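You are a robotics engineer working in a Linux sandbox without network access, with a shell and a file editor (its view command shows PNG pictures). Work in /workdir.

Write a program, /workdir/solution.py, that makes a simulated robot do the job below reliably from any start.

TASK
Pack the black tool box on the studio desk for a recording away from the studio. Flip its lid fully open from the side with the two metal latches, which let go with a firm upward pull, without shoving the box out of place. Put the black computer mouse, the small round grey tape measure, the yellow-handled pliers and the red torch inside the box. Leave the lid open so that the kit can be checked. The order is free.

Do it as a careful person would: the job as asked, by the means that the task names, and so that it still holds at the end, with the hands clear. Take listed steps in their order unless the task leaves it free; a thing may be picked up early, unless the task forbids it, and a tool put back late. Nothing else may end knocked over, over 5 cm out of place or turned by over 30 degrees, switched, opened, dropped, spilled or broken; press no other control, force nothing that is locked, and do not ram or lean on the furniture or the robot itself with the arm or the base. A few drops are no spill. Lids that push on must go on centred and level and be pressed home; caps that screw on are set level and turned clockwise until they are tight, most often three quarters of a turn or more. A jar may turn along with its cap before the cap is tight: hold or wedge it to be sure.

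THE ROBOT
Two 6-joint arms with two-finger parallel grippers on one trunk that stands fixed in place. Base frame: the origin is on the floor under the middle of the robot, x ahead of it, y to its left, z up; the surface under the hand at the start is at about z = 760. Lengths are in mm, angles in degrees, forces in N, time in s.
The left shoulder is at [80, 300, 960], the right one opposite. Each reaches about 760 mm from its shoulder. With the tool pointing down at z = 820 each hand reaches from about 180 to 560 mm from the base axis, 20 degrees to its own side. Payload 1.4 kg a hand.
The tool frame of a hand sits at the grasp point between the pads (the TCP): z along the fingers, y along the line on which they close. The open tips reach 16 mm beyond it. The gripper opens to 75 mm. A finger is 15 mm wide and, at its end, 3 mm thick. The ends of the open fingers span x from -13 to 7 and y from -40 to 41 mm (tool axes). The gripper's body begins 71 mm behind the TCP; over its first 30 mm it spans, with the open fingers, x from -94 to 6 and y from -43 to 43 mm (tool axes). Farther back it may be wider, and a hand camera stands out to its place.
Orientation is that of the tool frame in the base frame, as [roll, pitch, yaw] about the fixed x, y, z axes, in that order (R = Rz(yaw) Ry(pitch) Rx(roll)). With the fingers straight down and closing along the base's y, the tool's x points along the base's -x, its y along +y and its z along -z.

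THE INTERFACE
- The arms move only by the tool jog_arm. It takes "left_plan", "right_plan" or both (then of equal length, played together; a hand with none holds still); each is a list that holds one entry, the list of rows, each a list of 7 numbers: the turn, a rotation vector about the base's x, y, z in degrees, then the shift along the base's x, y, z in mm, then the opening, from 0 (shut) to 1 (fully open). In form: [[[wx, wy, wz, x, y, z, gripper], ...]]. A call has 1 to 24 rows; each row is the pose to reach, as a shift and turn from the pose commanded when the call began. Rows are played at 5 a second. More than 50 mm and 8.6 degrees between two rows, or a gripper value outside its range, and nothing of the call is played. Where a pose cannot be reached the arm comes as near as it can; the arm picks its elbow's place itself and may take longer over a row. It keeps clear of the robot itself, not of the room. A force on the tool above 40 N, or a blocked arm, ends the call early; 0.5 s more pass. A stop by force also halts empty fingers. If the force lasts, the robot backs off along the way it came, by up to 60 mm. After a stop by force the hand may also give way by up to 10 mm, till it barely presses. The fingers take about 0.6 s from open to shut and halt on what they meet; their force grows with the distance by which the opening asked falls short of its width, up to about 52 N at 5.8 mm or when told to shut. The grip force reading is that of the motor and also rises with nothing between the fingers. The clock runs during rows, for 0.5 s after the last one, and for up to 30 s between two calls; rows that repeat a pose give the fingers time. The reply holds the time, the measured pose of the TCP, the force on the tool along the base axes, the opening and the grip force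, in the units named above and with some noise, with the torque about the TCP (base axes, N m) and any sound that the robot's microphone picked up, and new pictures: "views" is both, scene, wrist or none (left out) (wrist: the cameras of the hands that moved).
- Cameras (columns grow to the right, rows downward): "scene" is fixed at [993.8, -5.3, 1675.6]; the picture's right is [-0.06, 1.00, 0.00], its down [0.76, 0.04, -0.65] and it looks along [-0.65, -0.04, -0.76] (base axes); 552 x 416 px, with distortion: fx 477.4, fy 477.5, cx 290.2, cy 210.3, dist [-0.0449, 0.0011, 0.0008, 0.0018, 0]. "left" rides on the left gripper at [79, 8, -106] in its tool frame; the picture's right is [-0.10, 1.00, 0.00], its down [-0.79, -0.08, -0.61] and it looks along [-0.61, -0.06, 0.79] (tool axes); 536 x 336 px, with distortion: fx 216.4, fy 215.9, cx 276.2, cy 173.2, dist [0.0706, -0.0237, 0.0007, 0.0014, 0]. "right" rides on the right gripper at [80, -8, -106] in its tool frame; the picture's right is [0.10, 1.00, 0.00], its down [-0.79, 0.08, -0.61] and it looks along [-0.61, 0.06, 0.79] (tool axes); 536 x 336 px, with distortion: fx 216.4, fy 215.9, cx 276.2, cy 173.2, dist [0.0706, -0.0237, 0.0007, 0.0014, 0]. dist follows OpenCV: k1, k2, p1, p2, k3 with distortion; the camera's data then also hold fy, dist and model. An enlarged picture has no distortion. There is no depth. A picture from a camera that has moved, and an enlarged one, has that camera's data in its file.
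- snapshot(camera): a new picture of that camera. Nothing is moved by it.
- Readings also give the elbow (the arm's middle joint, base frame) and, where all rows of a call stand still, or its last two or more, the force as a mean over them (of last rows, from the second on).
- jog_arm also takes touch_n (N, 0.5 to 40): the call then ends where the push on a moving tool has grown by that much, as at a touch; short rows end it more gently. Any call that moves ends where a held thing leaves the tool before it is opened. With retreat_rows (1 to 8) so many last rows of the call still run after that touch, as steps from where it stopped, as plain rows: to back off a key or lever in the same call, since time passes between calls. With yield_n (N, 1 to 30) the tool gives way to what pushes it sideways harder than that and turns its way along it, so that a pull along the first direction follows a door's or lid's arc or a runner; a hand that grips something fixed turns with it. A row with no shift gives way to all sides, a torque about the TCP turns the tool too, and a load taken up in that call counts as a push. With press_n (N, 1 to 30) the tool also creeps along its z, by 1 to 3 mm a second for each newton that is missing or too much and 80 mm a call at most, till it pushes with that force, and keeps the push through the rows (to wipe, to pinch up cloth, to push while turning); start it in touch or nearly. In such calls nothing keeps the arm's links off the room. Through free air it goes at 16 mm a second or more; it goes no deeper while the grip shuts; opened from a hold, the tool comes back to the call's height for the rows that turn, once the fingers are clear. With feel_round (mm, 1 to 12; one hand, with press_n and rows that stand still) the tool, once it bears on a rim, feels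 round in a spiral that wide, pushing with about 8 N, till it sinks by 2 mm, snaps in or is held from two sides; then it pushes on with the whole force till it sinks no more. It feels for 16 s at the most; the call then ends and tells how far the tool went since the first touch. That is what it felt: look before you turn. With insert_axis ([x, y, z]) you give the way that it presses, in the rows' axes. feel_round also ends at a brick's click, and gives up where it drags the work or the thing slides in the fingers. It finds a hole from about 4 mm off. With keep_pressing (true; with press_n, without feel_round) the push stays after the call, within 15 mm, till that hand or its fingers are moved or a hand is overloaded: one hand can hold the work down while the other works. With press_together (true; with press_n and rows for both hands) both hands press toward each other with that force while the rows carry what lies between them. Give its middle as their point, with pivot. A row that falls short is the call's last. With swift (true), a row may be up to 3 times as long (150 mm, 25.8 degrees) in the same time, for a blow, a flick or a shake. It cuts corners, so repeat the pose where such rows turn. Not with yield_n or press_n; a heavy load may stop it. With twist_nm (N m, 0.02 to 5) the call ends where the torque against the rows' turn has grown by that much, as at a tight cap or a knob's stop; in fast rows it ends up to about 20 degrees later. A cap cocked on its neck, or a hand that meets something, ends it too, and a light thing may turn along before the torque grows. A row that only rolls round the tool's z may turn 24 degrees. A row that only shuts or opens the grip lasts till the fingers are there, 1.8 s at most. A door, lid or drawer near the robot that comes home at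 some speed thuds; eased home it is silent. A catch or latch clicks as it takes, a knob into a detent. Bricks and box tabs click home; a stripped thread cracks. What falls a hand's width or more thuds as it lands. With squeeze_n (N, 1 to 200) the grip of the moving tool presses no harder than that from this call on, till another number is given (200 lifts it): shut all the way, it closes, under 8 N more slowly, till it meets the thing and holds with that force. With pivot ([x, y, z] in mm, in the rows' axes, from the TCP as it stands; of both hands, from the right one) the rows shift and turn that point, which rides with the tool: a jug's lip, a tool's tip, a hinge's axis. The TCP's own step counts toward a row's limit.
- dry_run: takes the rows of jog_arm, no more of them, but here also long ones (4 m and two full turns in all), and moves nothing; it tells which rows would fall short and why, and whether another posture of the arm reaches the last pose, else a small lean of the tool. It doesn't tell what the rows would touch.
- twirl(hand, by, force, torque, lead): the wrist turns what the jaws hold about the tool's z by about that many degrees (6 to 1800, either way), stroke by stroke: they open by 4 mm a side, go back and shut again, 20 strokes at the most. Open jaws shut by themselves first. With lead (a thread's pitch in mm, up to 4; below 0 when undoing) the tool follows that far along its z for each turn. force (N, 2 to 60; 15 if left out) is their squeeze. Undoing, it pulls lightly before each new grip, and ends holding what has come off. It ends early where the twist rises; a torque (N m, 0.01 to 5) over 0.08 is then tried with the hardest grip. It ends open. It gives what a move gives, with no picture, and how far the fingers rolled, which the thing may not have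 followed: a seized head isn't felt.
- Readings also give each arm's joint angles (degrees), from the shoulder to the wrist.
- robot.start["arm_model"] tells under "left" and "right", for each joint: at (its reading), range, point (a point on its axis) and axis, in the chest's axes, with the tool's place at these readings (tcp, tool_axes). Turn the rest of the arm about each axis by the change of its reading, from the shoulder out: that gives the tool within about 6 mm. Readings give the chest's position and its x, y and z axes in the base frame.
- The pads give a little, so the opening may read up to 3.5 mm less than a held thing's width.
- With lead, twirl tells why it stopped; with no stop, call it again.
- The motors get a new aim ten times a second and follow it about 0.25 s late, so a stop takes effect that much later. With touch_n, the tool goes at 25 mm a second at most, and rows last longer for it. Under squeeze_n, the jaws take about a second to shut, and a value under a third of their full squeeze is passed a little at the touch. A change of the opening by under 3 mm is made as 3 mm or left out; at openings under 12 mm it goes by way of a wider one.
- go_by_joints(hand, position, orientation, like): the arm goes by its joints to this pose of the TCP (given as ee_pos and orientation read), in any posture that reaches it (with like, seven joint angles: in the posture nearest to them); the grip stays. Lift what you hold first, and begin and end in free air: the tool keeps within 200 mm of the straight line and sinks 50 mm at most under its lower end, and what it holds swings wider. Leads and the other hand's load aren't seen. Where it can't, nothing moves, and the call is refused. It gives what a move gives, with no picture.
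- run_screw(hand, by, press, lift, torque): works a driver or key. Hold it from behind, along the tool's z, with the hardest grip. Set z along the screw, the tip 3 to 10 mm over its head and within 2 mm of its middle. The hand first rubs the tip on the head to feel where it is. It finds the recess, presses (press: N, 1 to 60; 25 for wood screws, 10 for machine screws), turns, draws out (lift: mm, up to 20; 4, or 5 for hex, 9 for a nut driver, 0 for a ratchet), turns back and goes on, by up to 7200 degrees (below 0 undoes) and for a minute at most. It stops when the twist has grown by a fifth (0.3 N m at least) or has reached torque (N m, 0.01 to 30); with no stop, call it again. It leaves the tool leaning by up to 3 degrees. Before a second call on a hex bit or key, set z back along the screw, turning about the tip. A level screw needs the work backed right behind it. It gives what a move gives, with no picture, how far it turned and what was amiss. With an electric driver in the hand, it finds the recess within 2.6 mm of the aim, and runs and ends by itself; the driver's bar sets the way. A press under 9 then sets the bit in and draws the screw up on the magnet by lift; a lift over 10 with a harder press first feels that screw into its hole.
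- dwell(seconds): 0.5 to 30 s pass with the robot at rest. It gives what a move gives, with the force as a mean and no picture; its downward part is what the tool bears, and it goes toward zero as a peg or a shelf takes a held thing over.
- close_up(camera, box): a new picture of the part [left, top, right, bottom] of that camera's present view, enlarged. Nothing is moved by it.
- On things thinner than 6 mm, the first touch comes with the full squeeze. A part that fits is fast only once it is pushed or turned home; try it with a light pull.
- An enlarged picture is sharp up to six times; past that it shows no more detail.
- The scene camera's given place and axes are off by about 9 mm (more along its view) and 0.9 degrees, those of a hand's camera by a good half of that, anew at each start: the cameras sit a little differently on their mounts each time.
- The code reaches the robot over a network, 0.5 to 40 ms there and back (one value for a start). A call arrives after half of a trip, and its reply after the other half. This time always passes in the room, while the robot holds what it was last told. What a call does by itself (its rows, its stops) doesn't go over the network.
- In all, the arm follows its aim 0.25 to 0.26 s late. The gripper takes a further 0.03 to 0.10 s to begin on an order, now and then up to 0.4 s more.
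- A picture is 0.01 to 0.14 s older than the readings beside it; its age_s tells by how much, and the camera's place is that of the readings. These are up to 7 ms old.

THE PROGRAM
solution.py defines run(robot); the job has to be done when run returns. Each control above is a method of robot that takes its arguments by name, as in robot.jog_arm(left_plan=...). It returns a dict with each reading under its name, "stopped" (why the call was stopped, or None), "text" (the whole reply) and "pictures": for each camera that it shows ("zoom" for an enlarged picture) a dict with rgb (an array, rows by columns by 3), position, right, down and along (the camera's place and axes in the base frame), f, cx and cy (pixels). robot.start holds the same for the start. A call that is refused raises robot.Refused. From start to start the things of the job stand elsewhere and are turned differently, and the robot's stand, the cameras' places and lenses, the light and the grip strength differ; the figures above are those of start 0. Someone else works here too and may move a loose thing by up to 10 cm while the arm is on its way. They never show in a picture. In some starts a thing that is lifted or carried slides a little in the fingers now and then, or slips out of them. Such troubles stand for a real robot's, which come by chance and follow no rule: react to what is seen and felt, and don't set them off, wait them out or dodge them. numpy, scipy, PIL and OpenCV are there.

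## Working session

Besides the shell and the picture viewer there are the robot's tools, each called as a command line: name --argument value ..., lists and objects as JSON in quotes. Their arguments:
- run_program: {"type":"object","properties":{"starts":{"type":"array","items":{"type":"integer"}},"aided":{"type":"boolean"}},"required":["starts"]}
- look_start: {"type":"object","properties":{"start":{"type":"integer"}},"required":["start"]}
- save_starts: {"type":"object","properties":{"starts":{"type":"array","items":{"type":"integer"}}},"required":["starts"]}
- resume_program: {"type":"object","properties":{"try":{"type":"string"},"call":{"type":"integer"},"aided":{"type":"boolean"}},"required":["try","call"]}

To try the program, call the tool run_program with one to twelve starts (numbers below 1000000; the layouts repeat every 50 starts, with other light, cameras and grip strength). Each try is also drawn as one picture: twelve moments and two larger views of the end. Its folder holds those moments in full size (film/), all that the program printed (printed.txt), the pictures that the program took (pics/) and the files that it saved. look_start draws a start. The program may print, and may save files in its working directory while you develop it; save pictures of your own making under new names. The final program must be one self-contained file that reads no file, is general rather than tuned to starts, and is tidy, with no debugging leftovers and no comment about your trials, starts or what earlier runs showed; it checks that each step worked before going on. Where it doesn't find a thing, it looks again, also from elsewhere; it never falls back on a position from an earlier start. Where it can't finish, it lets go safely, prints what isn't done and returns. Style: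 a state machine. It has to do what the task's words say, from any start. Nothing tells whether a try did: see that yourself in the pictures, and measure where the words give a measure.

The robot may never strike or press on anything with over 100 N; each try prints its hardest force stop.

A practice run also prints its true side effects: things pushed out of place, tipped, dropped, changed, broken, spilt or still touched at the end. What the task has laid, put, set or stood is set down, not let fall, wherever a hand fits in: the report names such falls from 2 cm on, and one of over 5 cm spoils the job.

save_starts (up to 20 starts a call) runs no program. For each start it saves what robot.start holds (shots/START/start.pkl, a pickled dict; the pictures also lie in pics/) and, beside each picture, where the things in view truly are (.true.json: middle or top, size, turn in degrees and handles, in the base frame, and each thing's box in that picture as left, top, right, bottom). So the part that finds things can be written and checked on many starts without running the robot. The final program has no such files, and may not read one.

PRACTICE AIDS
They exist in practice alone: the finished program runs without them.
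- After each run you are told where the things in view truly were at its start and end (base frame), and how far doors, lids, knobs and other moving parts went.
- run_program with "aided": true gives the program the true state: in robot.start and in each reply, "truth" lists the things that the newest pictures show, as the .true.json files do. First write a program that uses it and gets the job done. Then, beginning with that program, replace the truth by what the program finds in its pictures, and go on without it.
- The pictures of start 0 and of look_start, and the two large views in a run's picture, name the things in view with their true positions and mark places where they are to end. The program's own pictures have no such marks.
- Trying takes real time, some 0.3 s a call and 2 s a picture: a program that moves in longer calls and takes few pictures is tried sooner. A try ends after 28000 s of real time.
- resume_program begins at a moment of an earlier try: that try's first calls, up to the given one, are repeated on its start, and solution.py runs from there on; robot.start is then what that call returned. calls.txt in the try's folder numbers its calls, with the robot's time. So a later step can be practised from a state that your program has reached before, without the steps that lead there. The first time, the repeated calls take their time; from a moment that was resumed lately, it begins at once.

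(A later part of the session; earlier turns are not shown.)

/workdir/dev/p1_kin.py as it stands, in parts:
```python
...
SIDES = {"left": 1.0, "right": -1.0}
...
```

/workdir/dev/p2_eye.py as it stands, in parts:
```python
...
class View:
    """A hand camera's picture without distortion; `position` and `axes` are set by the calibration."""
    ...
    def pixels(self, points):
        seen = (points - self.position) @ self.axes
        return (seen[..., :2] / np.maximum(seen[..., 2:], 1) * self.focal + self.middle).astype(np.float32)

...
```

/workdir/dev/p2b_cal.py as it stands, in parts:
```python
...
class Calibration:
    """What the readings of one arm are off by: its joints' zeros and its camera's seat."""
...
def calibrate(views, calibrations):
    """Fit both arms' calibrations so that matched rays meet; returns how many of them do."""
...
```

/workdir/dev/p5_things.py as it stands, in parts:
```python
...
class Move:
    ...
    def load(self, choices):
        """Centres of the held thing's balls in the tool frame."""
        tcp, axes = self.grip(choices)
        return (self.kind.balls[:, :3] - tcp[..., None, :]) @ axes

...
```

View /workdir/view/v.png

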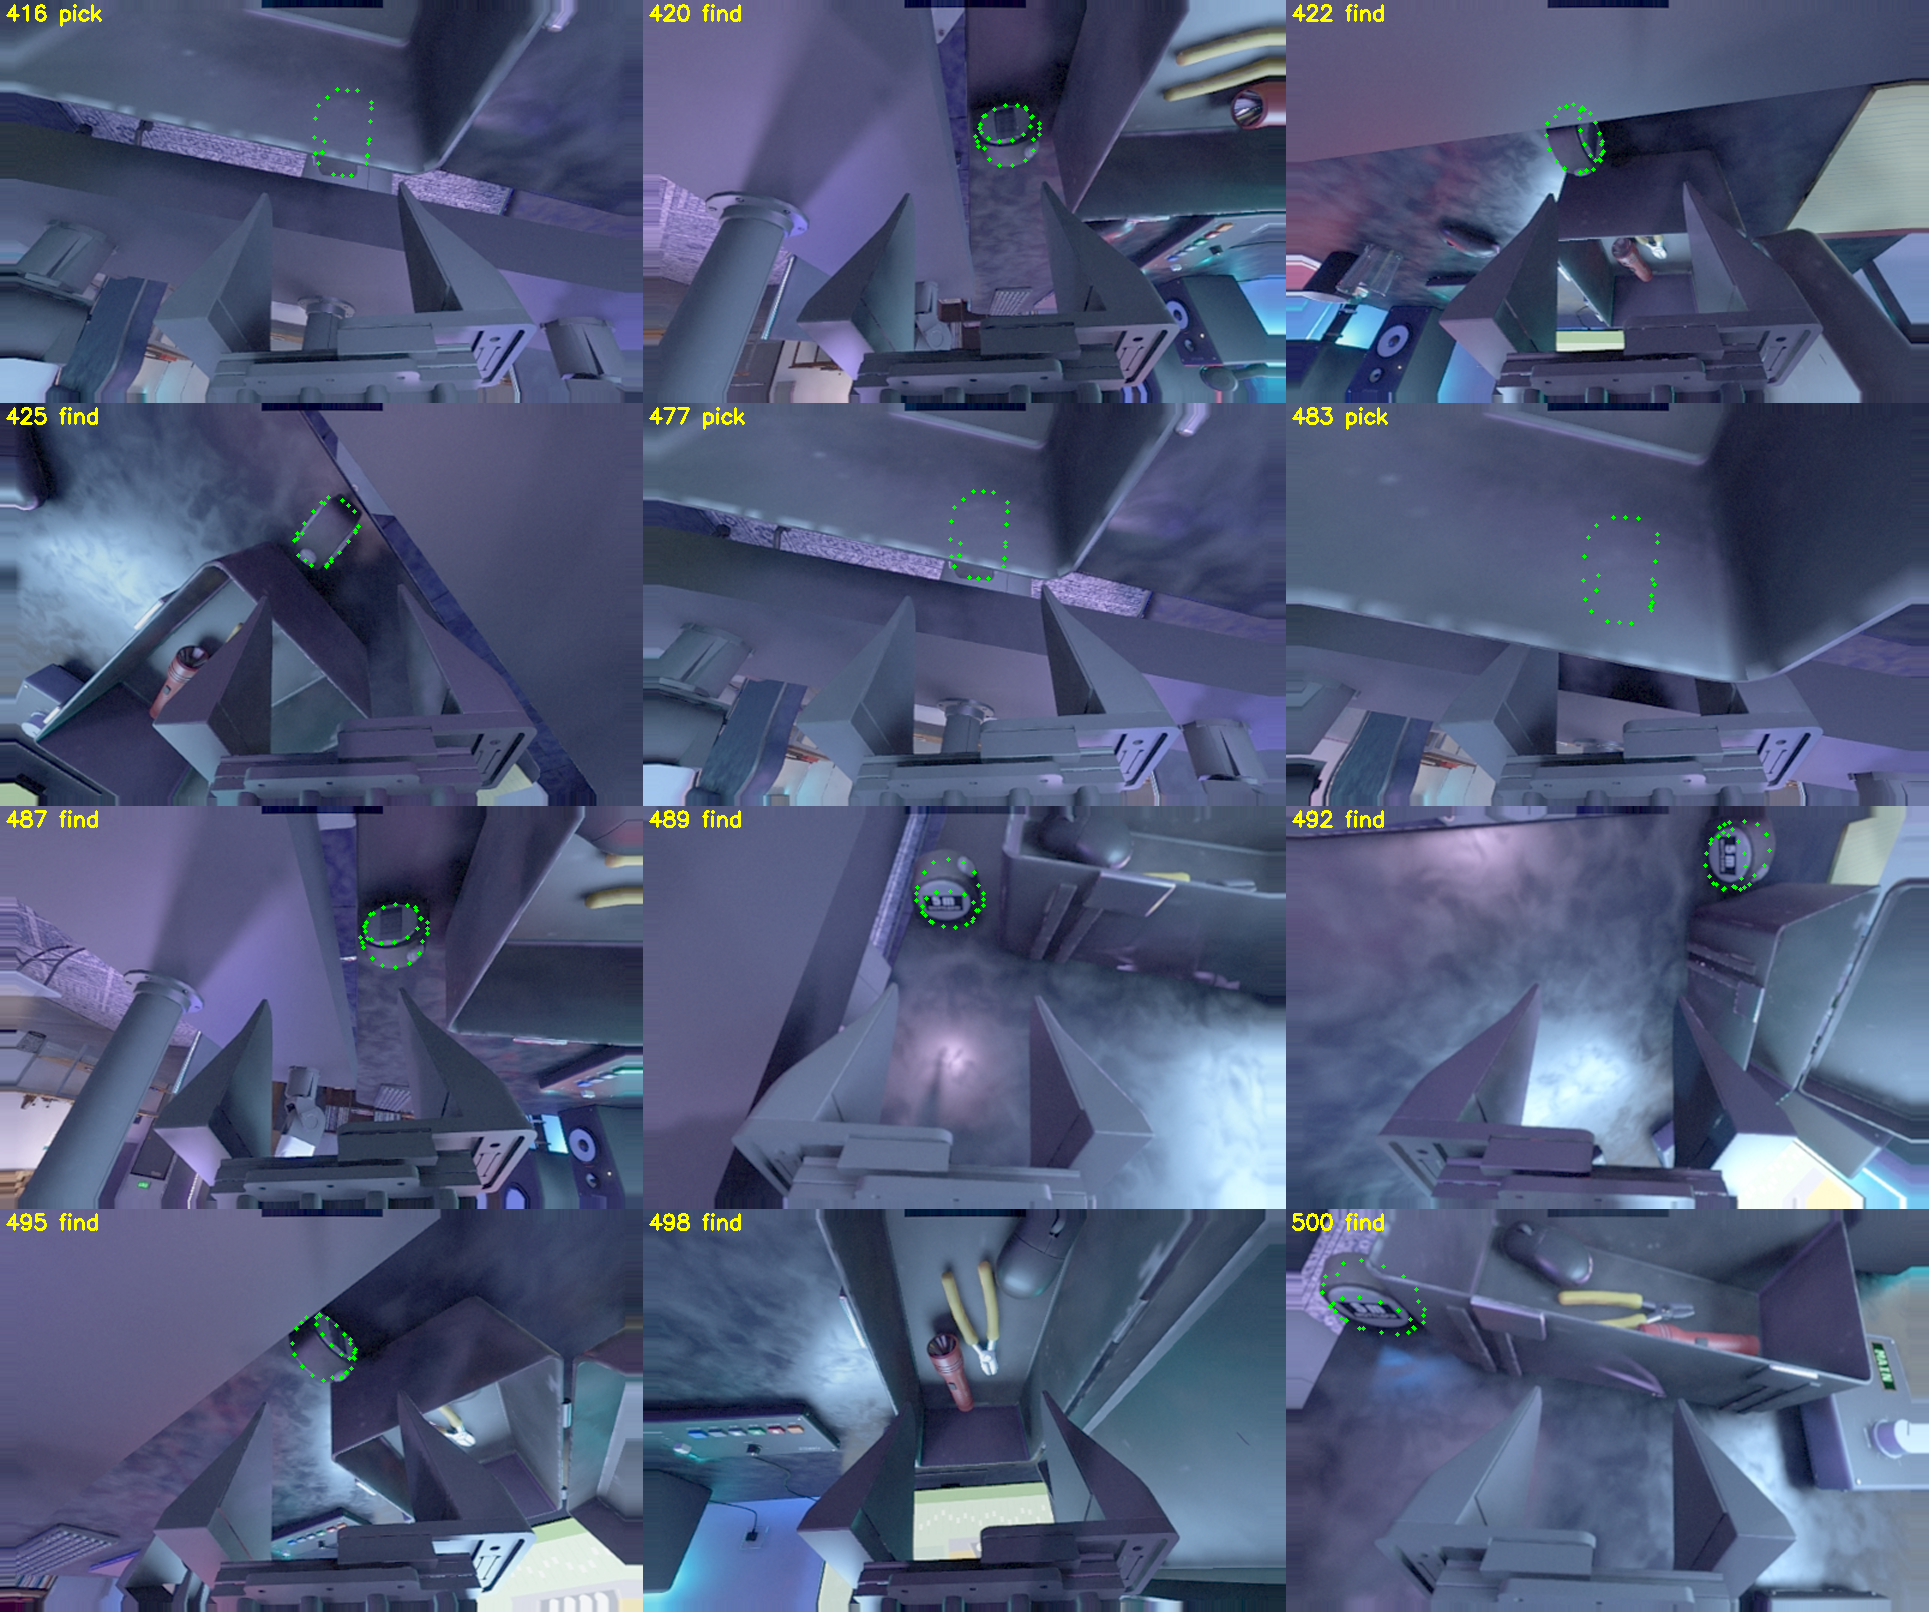

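```bash
cd /workdir/dev; cat p2b_cal.py; grep -n "^class Solid" -A50 p1_kin.py; grep -h "^matches\|^torch \[\|^mouse \[\|^tape measure \[" ../runs/06[3-6]*/printed.txt ../runs/05[4-9]*/printed.txt | cut -c1-100
```

```text
# ------------------------------------------------------------- calibration

FINGER_EDGES = mirrored(np.vstack([edge(line, (1, 0, 0), limit=-2, step=4) for line in (
    [(5.7, 37.5, 5), (11.2, 37.5, -50)], [(-14.1, 37.5, 5), (-39.8, 37.5, -35)], [(7, 42.9, -8), (7, 57.7, -45)])]), 1)


def camera_shift(views):
    """How far a hand's camera sits from its stated place, from the open fingers in its pictures."""
    edges = np.mean([view.edges("grey") for view in views], 0)
    camera = copy.copy(views[0])
    camera.position, camera.axes = camera.mount
    shifts = grid(*[np.arange(-12, 13, 2.4)] * 3)
    for sigma in (2.0, 0.0):
        field = edge_field(edges, np.ones_like(camera.mask), sigma)

        def score(x):
            found, shown = edge_support(FINGER_EDGES, x, np.tile(np.eye(3), (len(x), 1, 1)), camera, field)
            return found.sum(1) / shown.sum(1)

        shifts = climb(score, shifts, 1.5, children=100)[0][None]
    return -shifts[0]


def match_views(views):
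    """Index pairs of views and the rays in which both see the same point."""
    features = [view.features() for view in views]
    rows = []
    for (i, (rays_a, marks_a)), (j, (rays_b, marks_b)) in itertools.combinations(enumerate(features), 2):
        distance = np.sqrt(np.maximum(2 - 2 * marks_a @ marks_b.T, 0))
        nearest = distance.argmin(1)
        first, second = np.partition(distance, 1, axis=1)[:, :2].T
        good = (first < 0.78 * second) & (distance.argmin(0)[nearest] == np.arange(len(nearest)))
        if good.sum() < 10:
            continue
        a, b = rays_a[good], rays_b[nearest[good]]
        agree = cv2.findEssentialMat(a[:, :2].copy(), b[:, :2].copy(), np.eye(3), cv2.RANSAC, 0.999, 0.005)[1]
        if agree is not None and agree.sum() >= 10:
            rows += [(i, j, *a[k], *b[k]) for k in RANDOM.permutation(np.flatnonzero(agree))[:50]]
    rows = np.array(rows).reshape(-1, 8)
    return rows[:, :2].astype(int), unit(rows[:, 2:5]), unit(rows[:, 5:])


class Calibration:
    """What the readings of one arm are off by: its joints' zeros and its camera's seat."""

    SPREAD = np.array([2.0] * 6 + [0.5] * 3 + [0.8] * 3)
    PLAY = np.array([0.1, 0.12, 0.15, 0.25, 0.2, 0.2])

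    def __init__(self):
        self.values, self.shift = np.zeros(12), np.zeros(3)

    def camera(self, view, values, play=0.0):
        tcp, tool, _ = forward(view.side, view.q + values[..., :6] + play)
        seat = tool @ rotmat(values[..., 6:9])
        return tcp + apply(seat, view.mount[0] + self.shift + values[..., 9:]), seat @ view.mount[1]


def calibrate(views, calibrations):
    """Fit both arms' calibrations so that matched rays meet; returns how many of them do."""
    for side, calibration in calibrations.items():
        calibration.shift = camera_shift([view for view in views if view.side == side])
    pairs, rays_a, rays_b = match_views(views)
    first = {side: 12 * i for i, side in enumerate(calibrations)}
    spread = np.r_[np.tile(Calibration.SPREAD, 2), np.tile(Calibration.PLAY, len(views))]

    def cameras(x):
        poses = [calibrations[view.side].camera(view, x[:, first[view.side]:][:, :12], x[:, 24 + 6 * i:][:, :6])
                 for i, view in enumerate(views)]
        return (np.stack(part, 1) for part in zip(*poses))

    def misses(x):
        """Pixels by which each pair of rays misses, and by which their crossing lies off the desk."""
        position, axes = cameras(x)
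        a, b = apply(axes[:, pairs[:, 0]], rays_a), apply(axes[:, pairs[:, 1]], rays_b)
        origin_a, origin_b = position[:, pairs[:, 0]], position[:, pairs[:, 1]]
        base = unit(origin_b - origin_a)
        normal_a, normal_b = np.cross(base, a), np.cross(base, b)
        skew = (normal_a * b).sum(-1) / np.sqrt((normal_a ** 2 + normal_b ** 2).sum(-1) + 1e-12)
        spot = origin_a + a * ((DESK - origin_a[..., 2]) / np.minimum(a[..., 2], -0.05))[..., None]
        along = (np.cross(b, unit(spot - origin_b)) * unit(normal_b)).sum(-1)
        return views[0].focal[0] * np.concatenate([skew, along], -1)

    x = np.zeros(len(spread))
    for scale in (15, 8, 4, 2, 1, 0.7, 0.5, 0.5, 0.5, 0.5, 0.5, 0.5):
        trials = misses(x + np.vstack([0 * x, 0.01 * np.diag(spread)]))
        miss, slope = trials[0], (trials[1:] - trials[0]) / 0.01
        skew, along = np.split(miss, 2)
        weight = 1 / (scale ** 2 + skew ** 2) / (1 + (skew / (4 * scale)) ** 2)
        weight = np.r_[weight, weight * 0.5 * (scale <= 1) / (1 + (along / 1.5) ** 2) ** 2]
        step = np.linalg.solve((slope * weight) @ slope.T + np.eye(len(x)), (slope * weight) @ miss + x / spread)
        x -= step * spread
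    for side, calibration in calibrations.items():
        calibration.values = x[first[side]:][:12]
    for view, position, axes in zip(views, *(part[0] for part in cameras(x[None]))):
        view.position, view.axes = position, axes
    return int((abs(skew) < 1).sum())
193:class Solid:
194-    """A box with rounded edges; with zero half sizes also a capsule or a ball."""
195-
196-    def __init__(self, centre, half=(0, 0, 0), axes=np.eye(3), radius=0.0):
197-        self.centre, self.half = np.asarray(centre, float), np.asarray(half, float)
198-        self.axes, self.radius = axes, radius
199-
200-    def distance(self, points):
201-        d = abs((points - self.centre) @ self.axes) - self.half
202-        outside = np.maximum(d, 0)
203-        return np.sqrt((outside * outside).sum(-1)) + np.minimum(d.max(-1), 0) - self.radius
204-
205-    def hides(self, eye, points):
206-        start, ray = (eye - self.centre) @ self.axes, (points - eye) @ self.axes + 1e-9
207-        a, b = (-self.half - self.radius - start) / ray, (self.half + self.radius - start) / ray
208-        return np.maximum(np.minimum(a, b).max(-1), 0) < np.minimum(np.maximum(a, b).min(-1), 1)
209-
210-
211-class Balls:
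212-    """Several balls as one obstacle."""
213-
214-    def __init__(self, centres, radii):
215-        self.centres, self.radii = centres, radii
216-
217-    def distance(self, points):
218-        squares = (points * points).sum(-1)[..., None] - 2 * points @ self.centres.T + (self.centres ** 2).sum(-1)
219-        return (np.sqrt(np.maximum(squares, 0)) - self.radii).min(-1)
220-
221-
222-DESK_TOP = Solid([700, 0, DESK - 100], [1500, 1500, 100])
223-CHEST = Solid([50, 0, 835], [128, 445, 40])
224-MAST = Solid([0, 0, 1300], [0, 0, 450], radius=40)
225-
226-
227-def hand_balls(opening):
228-    """Balls (x, y, z, radius) in the tool frame that cover fingers, body and camera."""
229-    finger = [(2, 12, 4), (-6, 12, 4), (1, -2, 5), (-16, -2, 5), (-1, -20, 7), (-30, -20, 7),
230-              (-3, -42, 10), (-27, -42, 10), (-51, -42, 10), (-6, -68, 13), (-44, -68, 13), (-82, -68, 13)]
231-    balls = [(x, s * (opening / 2 + r - 2), z, r) for x, z, r in finger for s in (-1, 1)]
232-    balls += [(x, y, -86, 18) for x in (-12, -76) for y in (-27, 0, 27)]
233-    balls += [(-44, 0, -120, 33), (2, 0, -126, 9), (26, 0, -123, 9), (52, 0, -120, 9), (84, 0, -113, 22)]
234-    return np.array(balls, float)
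235-
236-
237-ARM_MIX = np.array([(1 - t, t, 0, 0, 0, 0) for t in (0.4, 0.6, 0.8, 1.0)]
238-                   + [(0, 0, 1 - t, t, 0, 0) for t in np.linspace(0, 1, 8)]
239-                   + [(0, 0, 0, 0.5, 0.5, 0), (0, 0, 0, 0, 1, 0), (0, 0, 0, 0, 0.45, 0.55), (0, 0, 0, 0, 0, 1)])
240-ARM_RADII = np.array([40] * 4 + [36] + [32] * 5 + [36, 42, 36, 35, 39, 39], float)
241-
242-
243-def arm_balls(side, q, hand):
matches 1110 box [559.9 -20.2 181.1] 0.63
torch [ 303.8 -153.8   81.7] 0.77 [2.2 2.8 0.3]
mouse [ 541.2 -315.8   73.3] 0.6 [  1.8   5.8 -11.3]
tape measure [377.5 252.8 271. ] 0.63 [ -2.5   1.2 178. ]
matches 954 box [629.2  72.   92.5] 0.57
torch [291.3  39.4  50.2] 0.75 [-1.3  2.6 -0.2]
mouse [ 549.  -203.   187.7] 0.58 [4.  6.  0.3]
tape measure [448.6 180.6 219.5] 0.65 [ -1.6   3.4 178.5]
matches 1106 box [599.1 182.6 269.3] 0.59
torch [399.8  -5.9 274.9] 0.73 [-3.8 -7.1 -1.9]
mouse [662.7 -98.2 329. ] 0.47 [ -4.7 -11.8  -2. ]
tape measure [434.1 240.6 249.9] 0.67 [ 0.9 -9.6 -0.9]
matches 591 box [525.1  52.4 262.7] 0.6
torch [ 268.4 -251.8  268.6] 0.78 [4.6 7.8 1.4]
mouse [ 459.7 -359.9  281.9] 0.67 [ 3.3 12.9  3.1]
tape measure [220.3  -4.3 208.7] 0.55 [-5.3  3.3  0.3]
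matches 1206 box [625.8  85.9  86.8] 0.63
torch [261.  -14.1 262. ] 0.78 [ 5.   0.1 -1. ]
mouse [ 531.1 -287.5  125.4] 0.65 [ 0.9 -2.5 -2.4]
tape measure [354.3 273.2  95.2] 0.65 [   4.7   -1.2 -179.2]
matches 596 box [523.   51.1  83.6] 0.57
torch [ 268.7 -252.2  268.5] 0.77 [4.3 8.2 1.5]
mouse [ 459.5 -359.6  281.7] 0.67 [ 3.5 12.6  3.3]
tape measure [220.6  -5.1 208.2] 0.53 [-5.6  4.1  0.8]
matches 1264 box [635.4  81.5  98.3] 0.62
torch [397.8  28.1 273.1] 0.78 [10.2  0.9 -0.1]
mouse [ 548.6 -234.3  285.7] 0.62 [9.4 1.3 8.3]
tape measure [370.1 161.8  21.9] 0.64 [ 8.9  0.2 -1.9]
matches 799 box [506.2  84.7 176.2] 0.62
torch [ 266.  -173.3   36.7] 0.75 [-22.    3.3   0.3]
mouse [ 464.4 -267.2  214.9] 0.6 [-19.4   8.2   3.1]
tape measure [247.2  27.1 188.3] 0.56 [ -23.2    2.9 -178.3]
matches 1394 box [597.5 181.8  89.6] 0.6
torch [399.   -7.1 274.8] 0.73 [-3.  -5.9 -1.8]
mouse [662.3 -98.  328.1] 0.47 [ -4.3 -12.   -1.1]
tape measure [433.2 240.4  72.2] 0.66 [  1.8  -9.4 176.8]
```

```bash
cd /workdir/dev; export OMP_NUM_THREADS=1 OPENBLAS_NUM_THREADS=1; cat > sv.py <<'E'
# survey views of a run, calibrated afresh
from off import *
def survey(run,cal=True):
    st,log=pickle.load(open('../runs/%s/log.pkl'%run,'rb')); views=[View(s,st) for s in SIDES]; reply=st; T={t['name']:t for t in st.get('truth',[])}
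    for n,kw,r in log[:48]:
        T={**{t['name']:t for t in r.get('truth',[])},**T}
        if n in('jog_arm','dwell'): reply=r
        if n=='snapshot' and kw['camera']!='scene': views.append(View(kw['camera'],{**reply,'pictures':r['pictures']}))
    C={s:Calibration() for s in SIDES}
    if cal: calibrate(views,C)
    return views,C,T
E
cat > t108.py <<'E'
from sv import *
views,C,T=survey('066_start94'); print([c.values for c in C.values()],[c.shift for c in C.values()])
ims=[]
for v in views:
    im=(255*(v.rgb/255.)**.6).astype(np.uint8).copy()
    for z,col in ((875,(0,255,0)),(795,(255,255,0))):
        P=np.array([(178,y,z) for y in range(-440,441,20)],float); ok=((P-v.position)@v.axes)[:,2]>30
        for p in v.pixels(P[ok]):
            if abs(p).max()<2000: cv2.circle(im,tuple(p.astype(int).tolist()),2,col,-1)
    ims.append(cv2.resize(im,None,fx=.9,fy=.9,interpolation=cv2.INTER_AREA))
ims+=[0*ims[0]]*2
cv2.imwrite('/workdir/view/v.png',np.vstack([np.hstack(ims[i:i+4]) for i in range(0,24,4)])[...,::-1])
E
python3 t108.py
```

```text
[array([ 0.2, -0.2, -0.4, -5.4, -1.9,  1. ,  0.4,  0.3, -0.1, -0.1,  0.4, -0.2]), array([-1.2, -0.3,  0.4, -4.1, -0.4,  3.1,  0.4,  0.2,  0.2, -0.5, -0.1,  0.3])] [array([ 7.1, -0.8, -1.8]), array([2.3, 4.9, 1.6])]
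```

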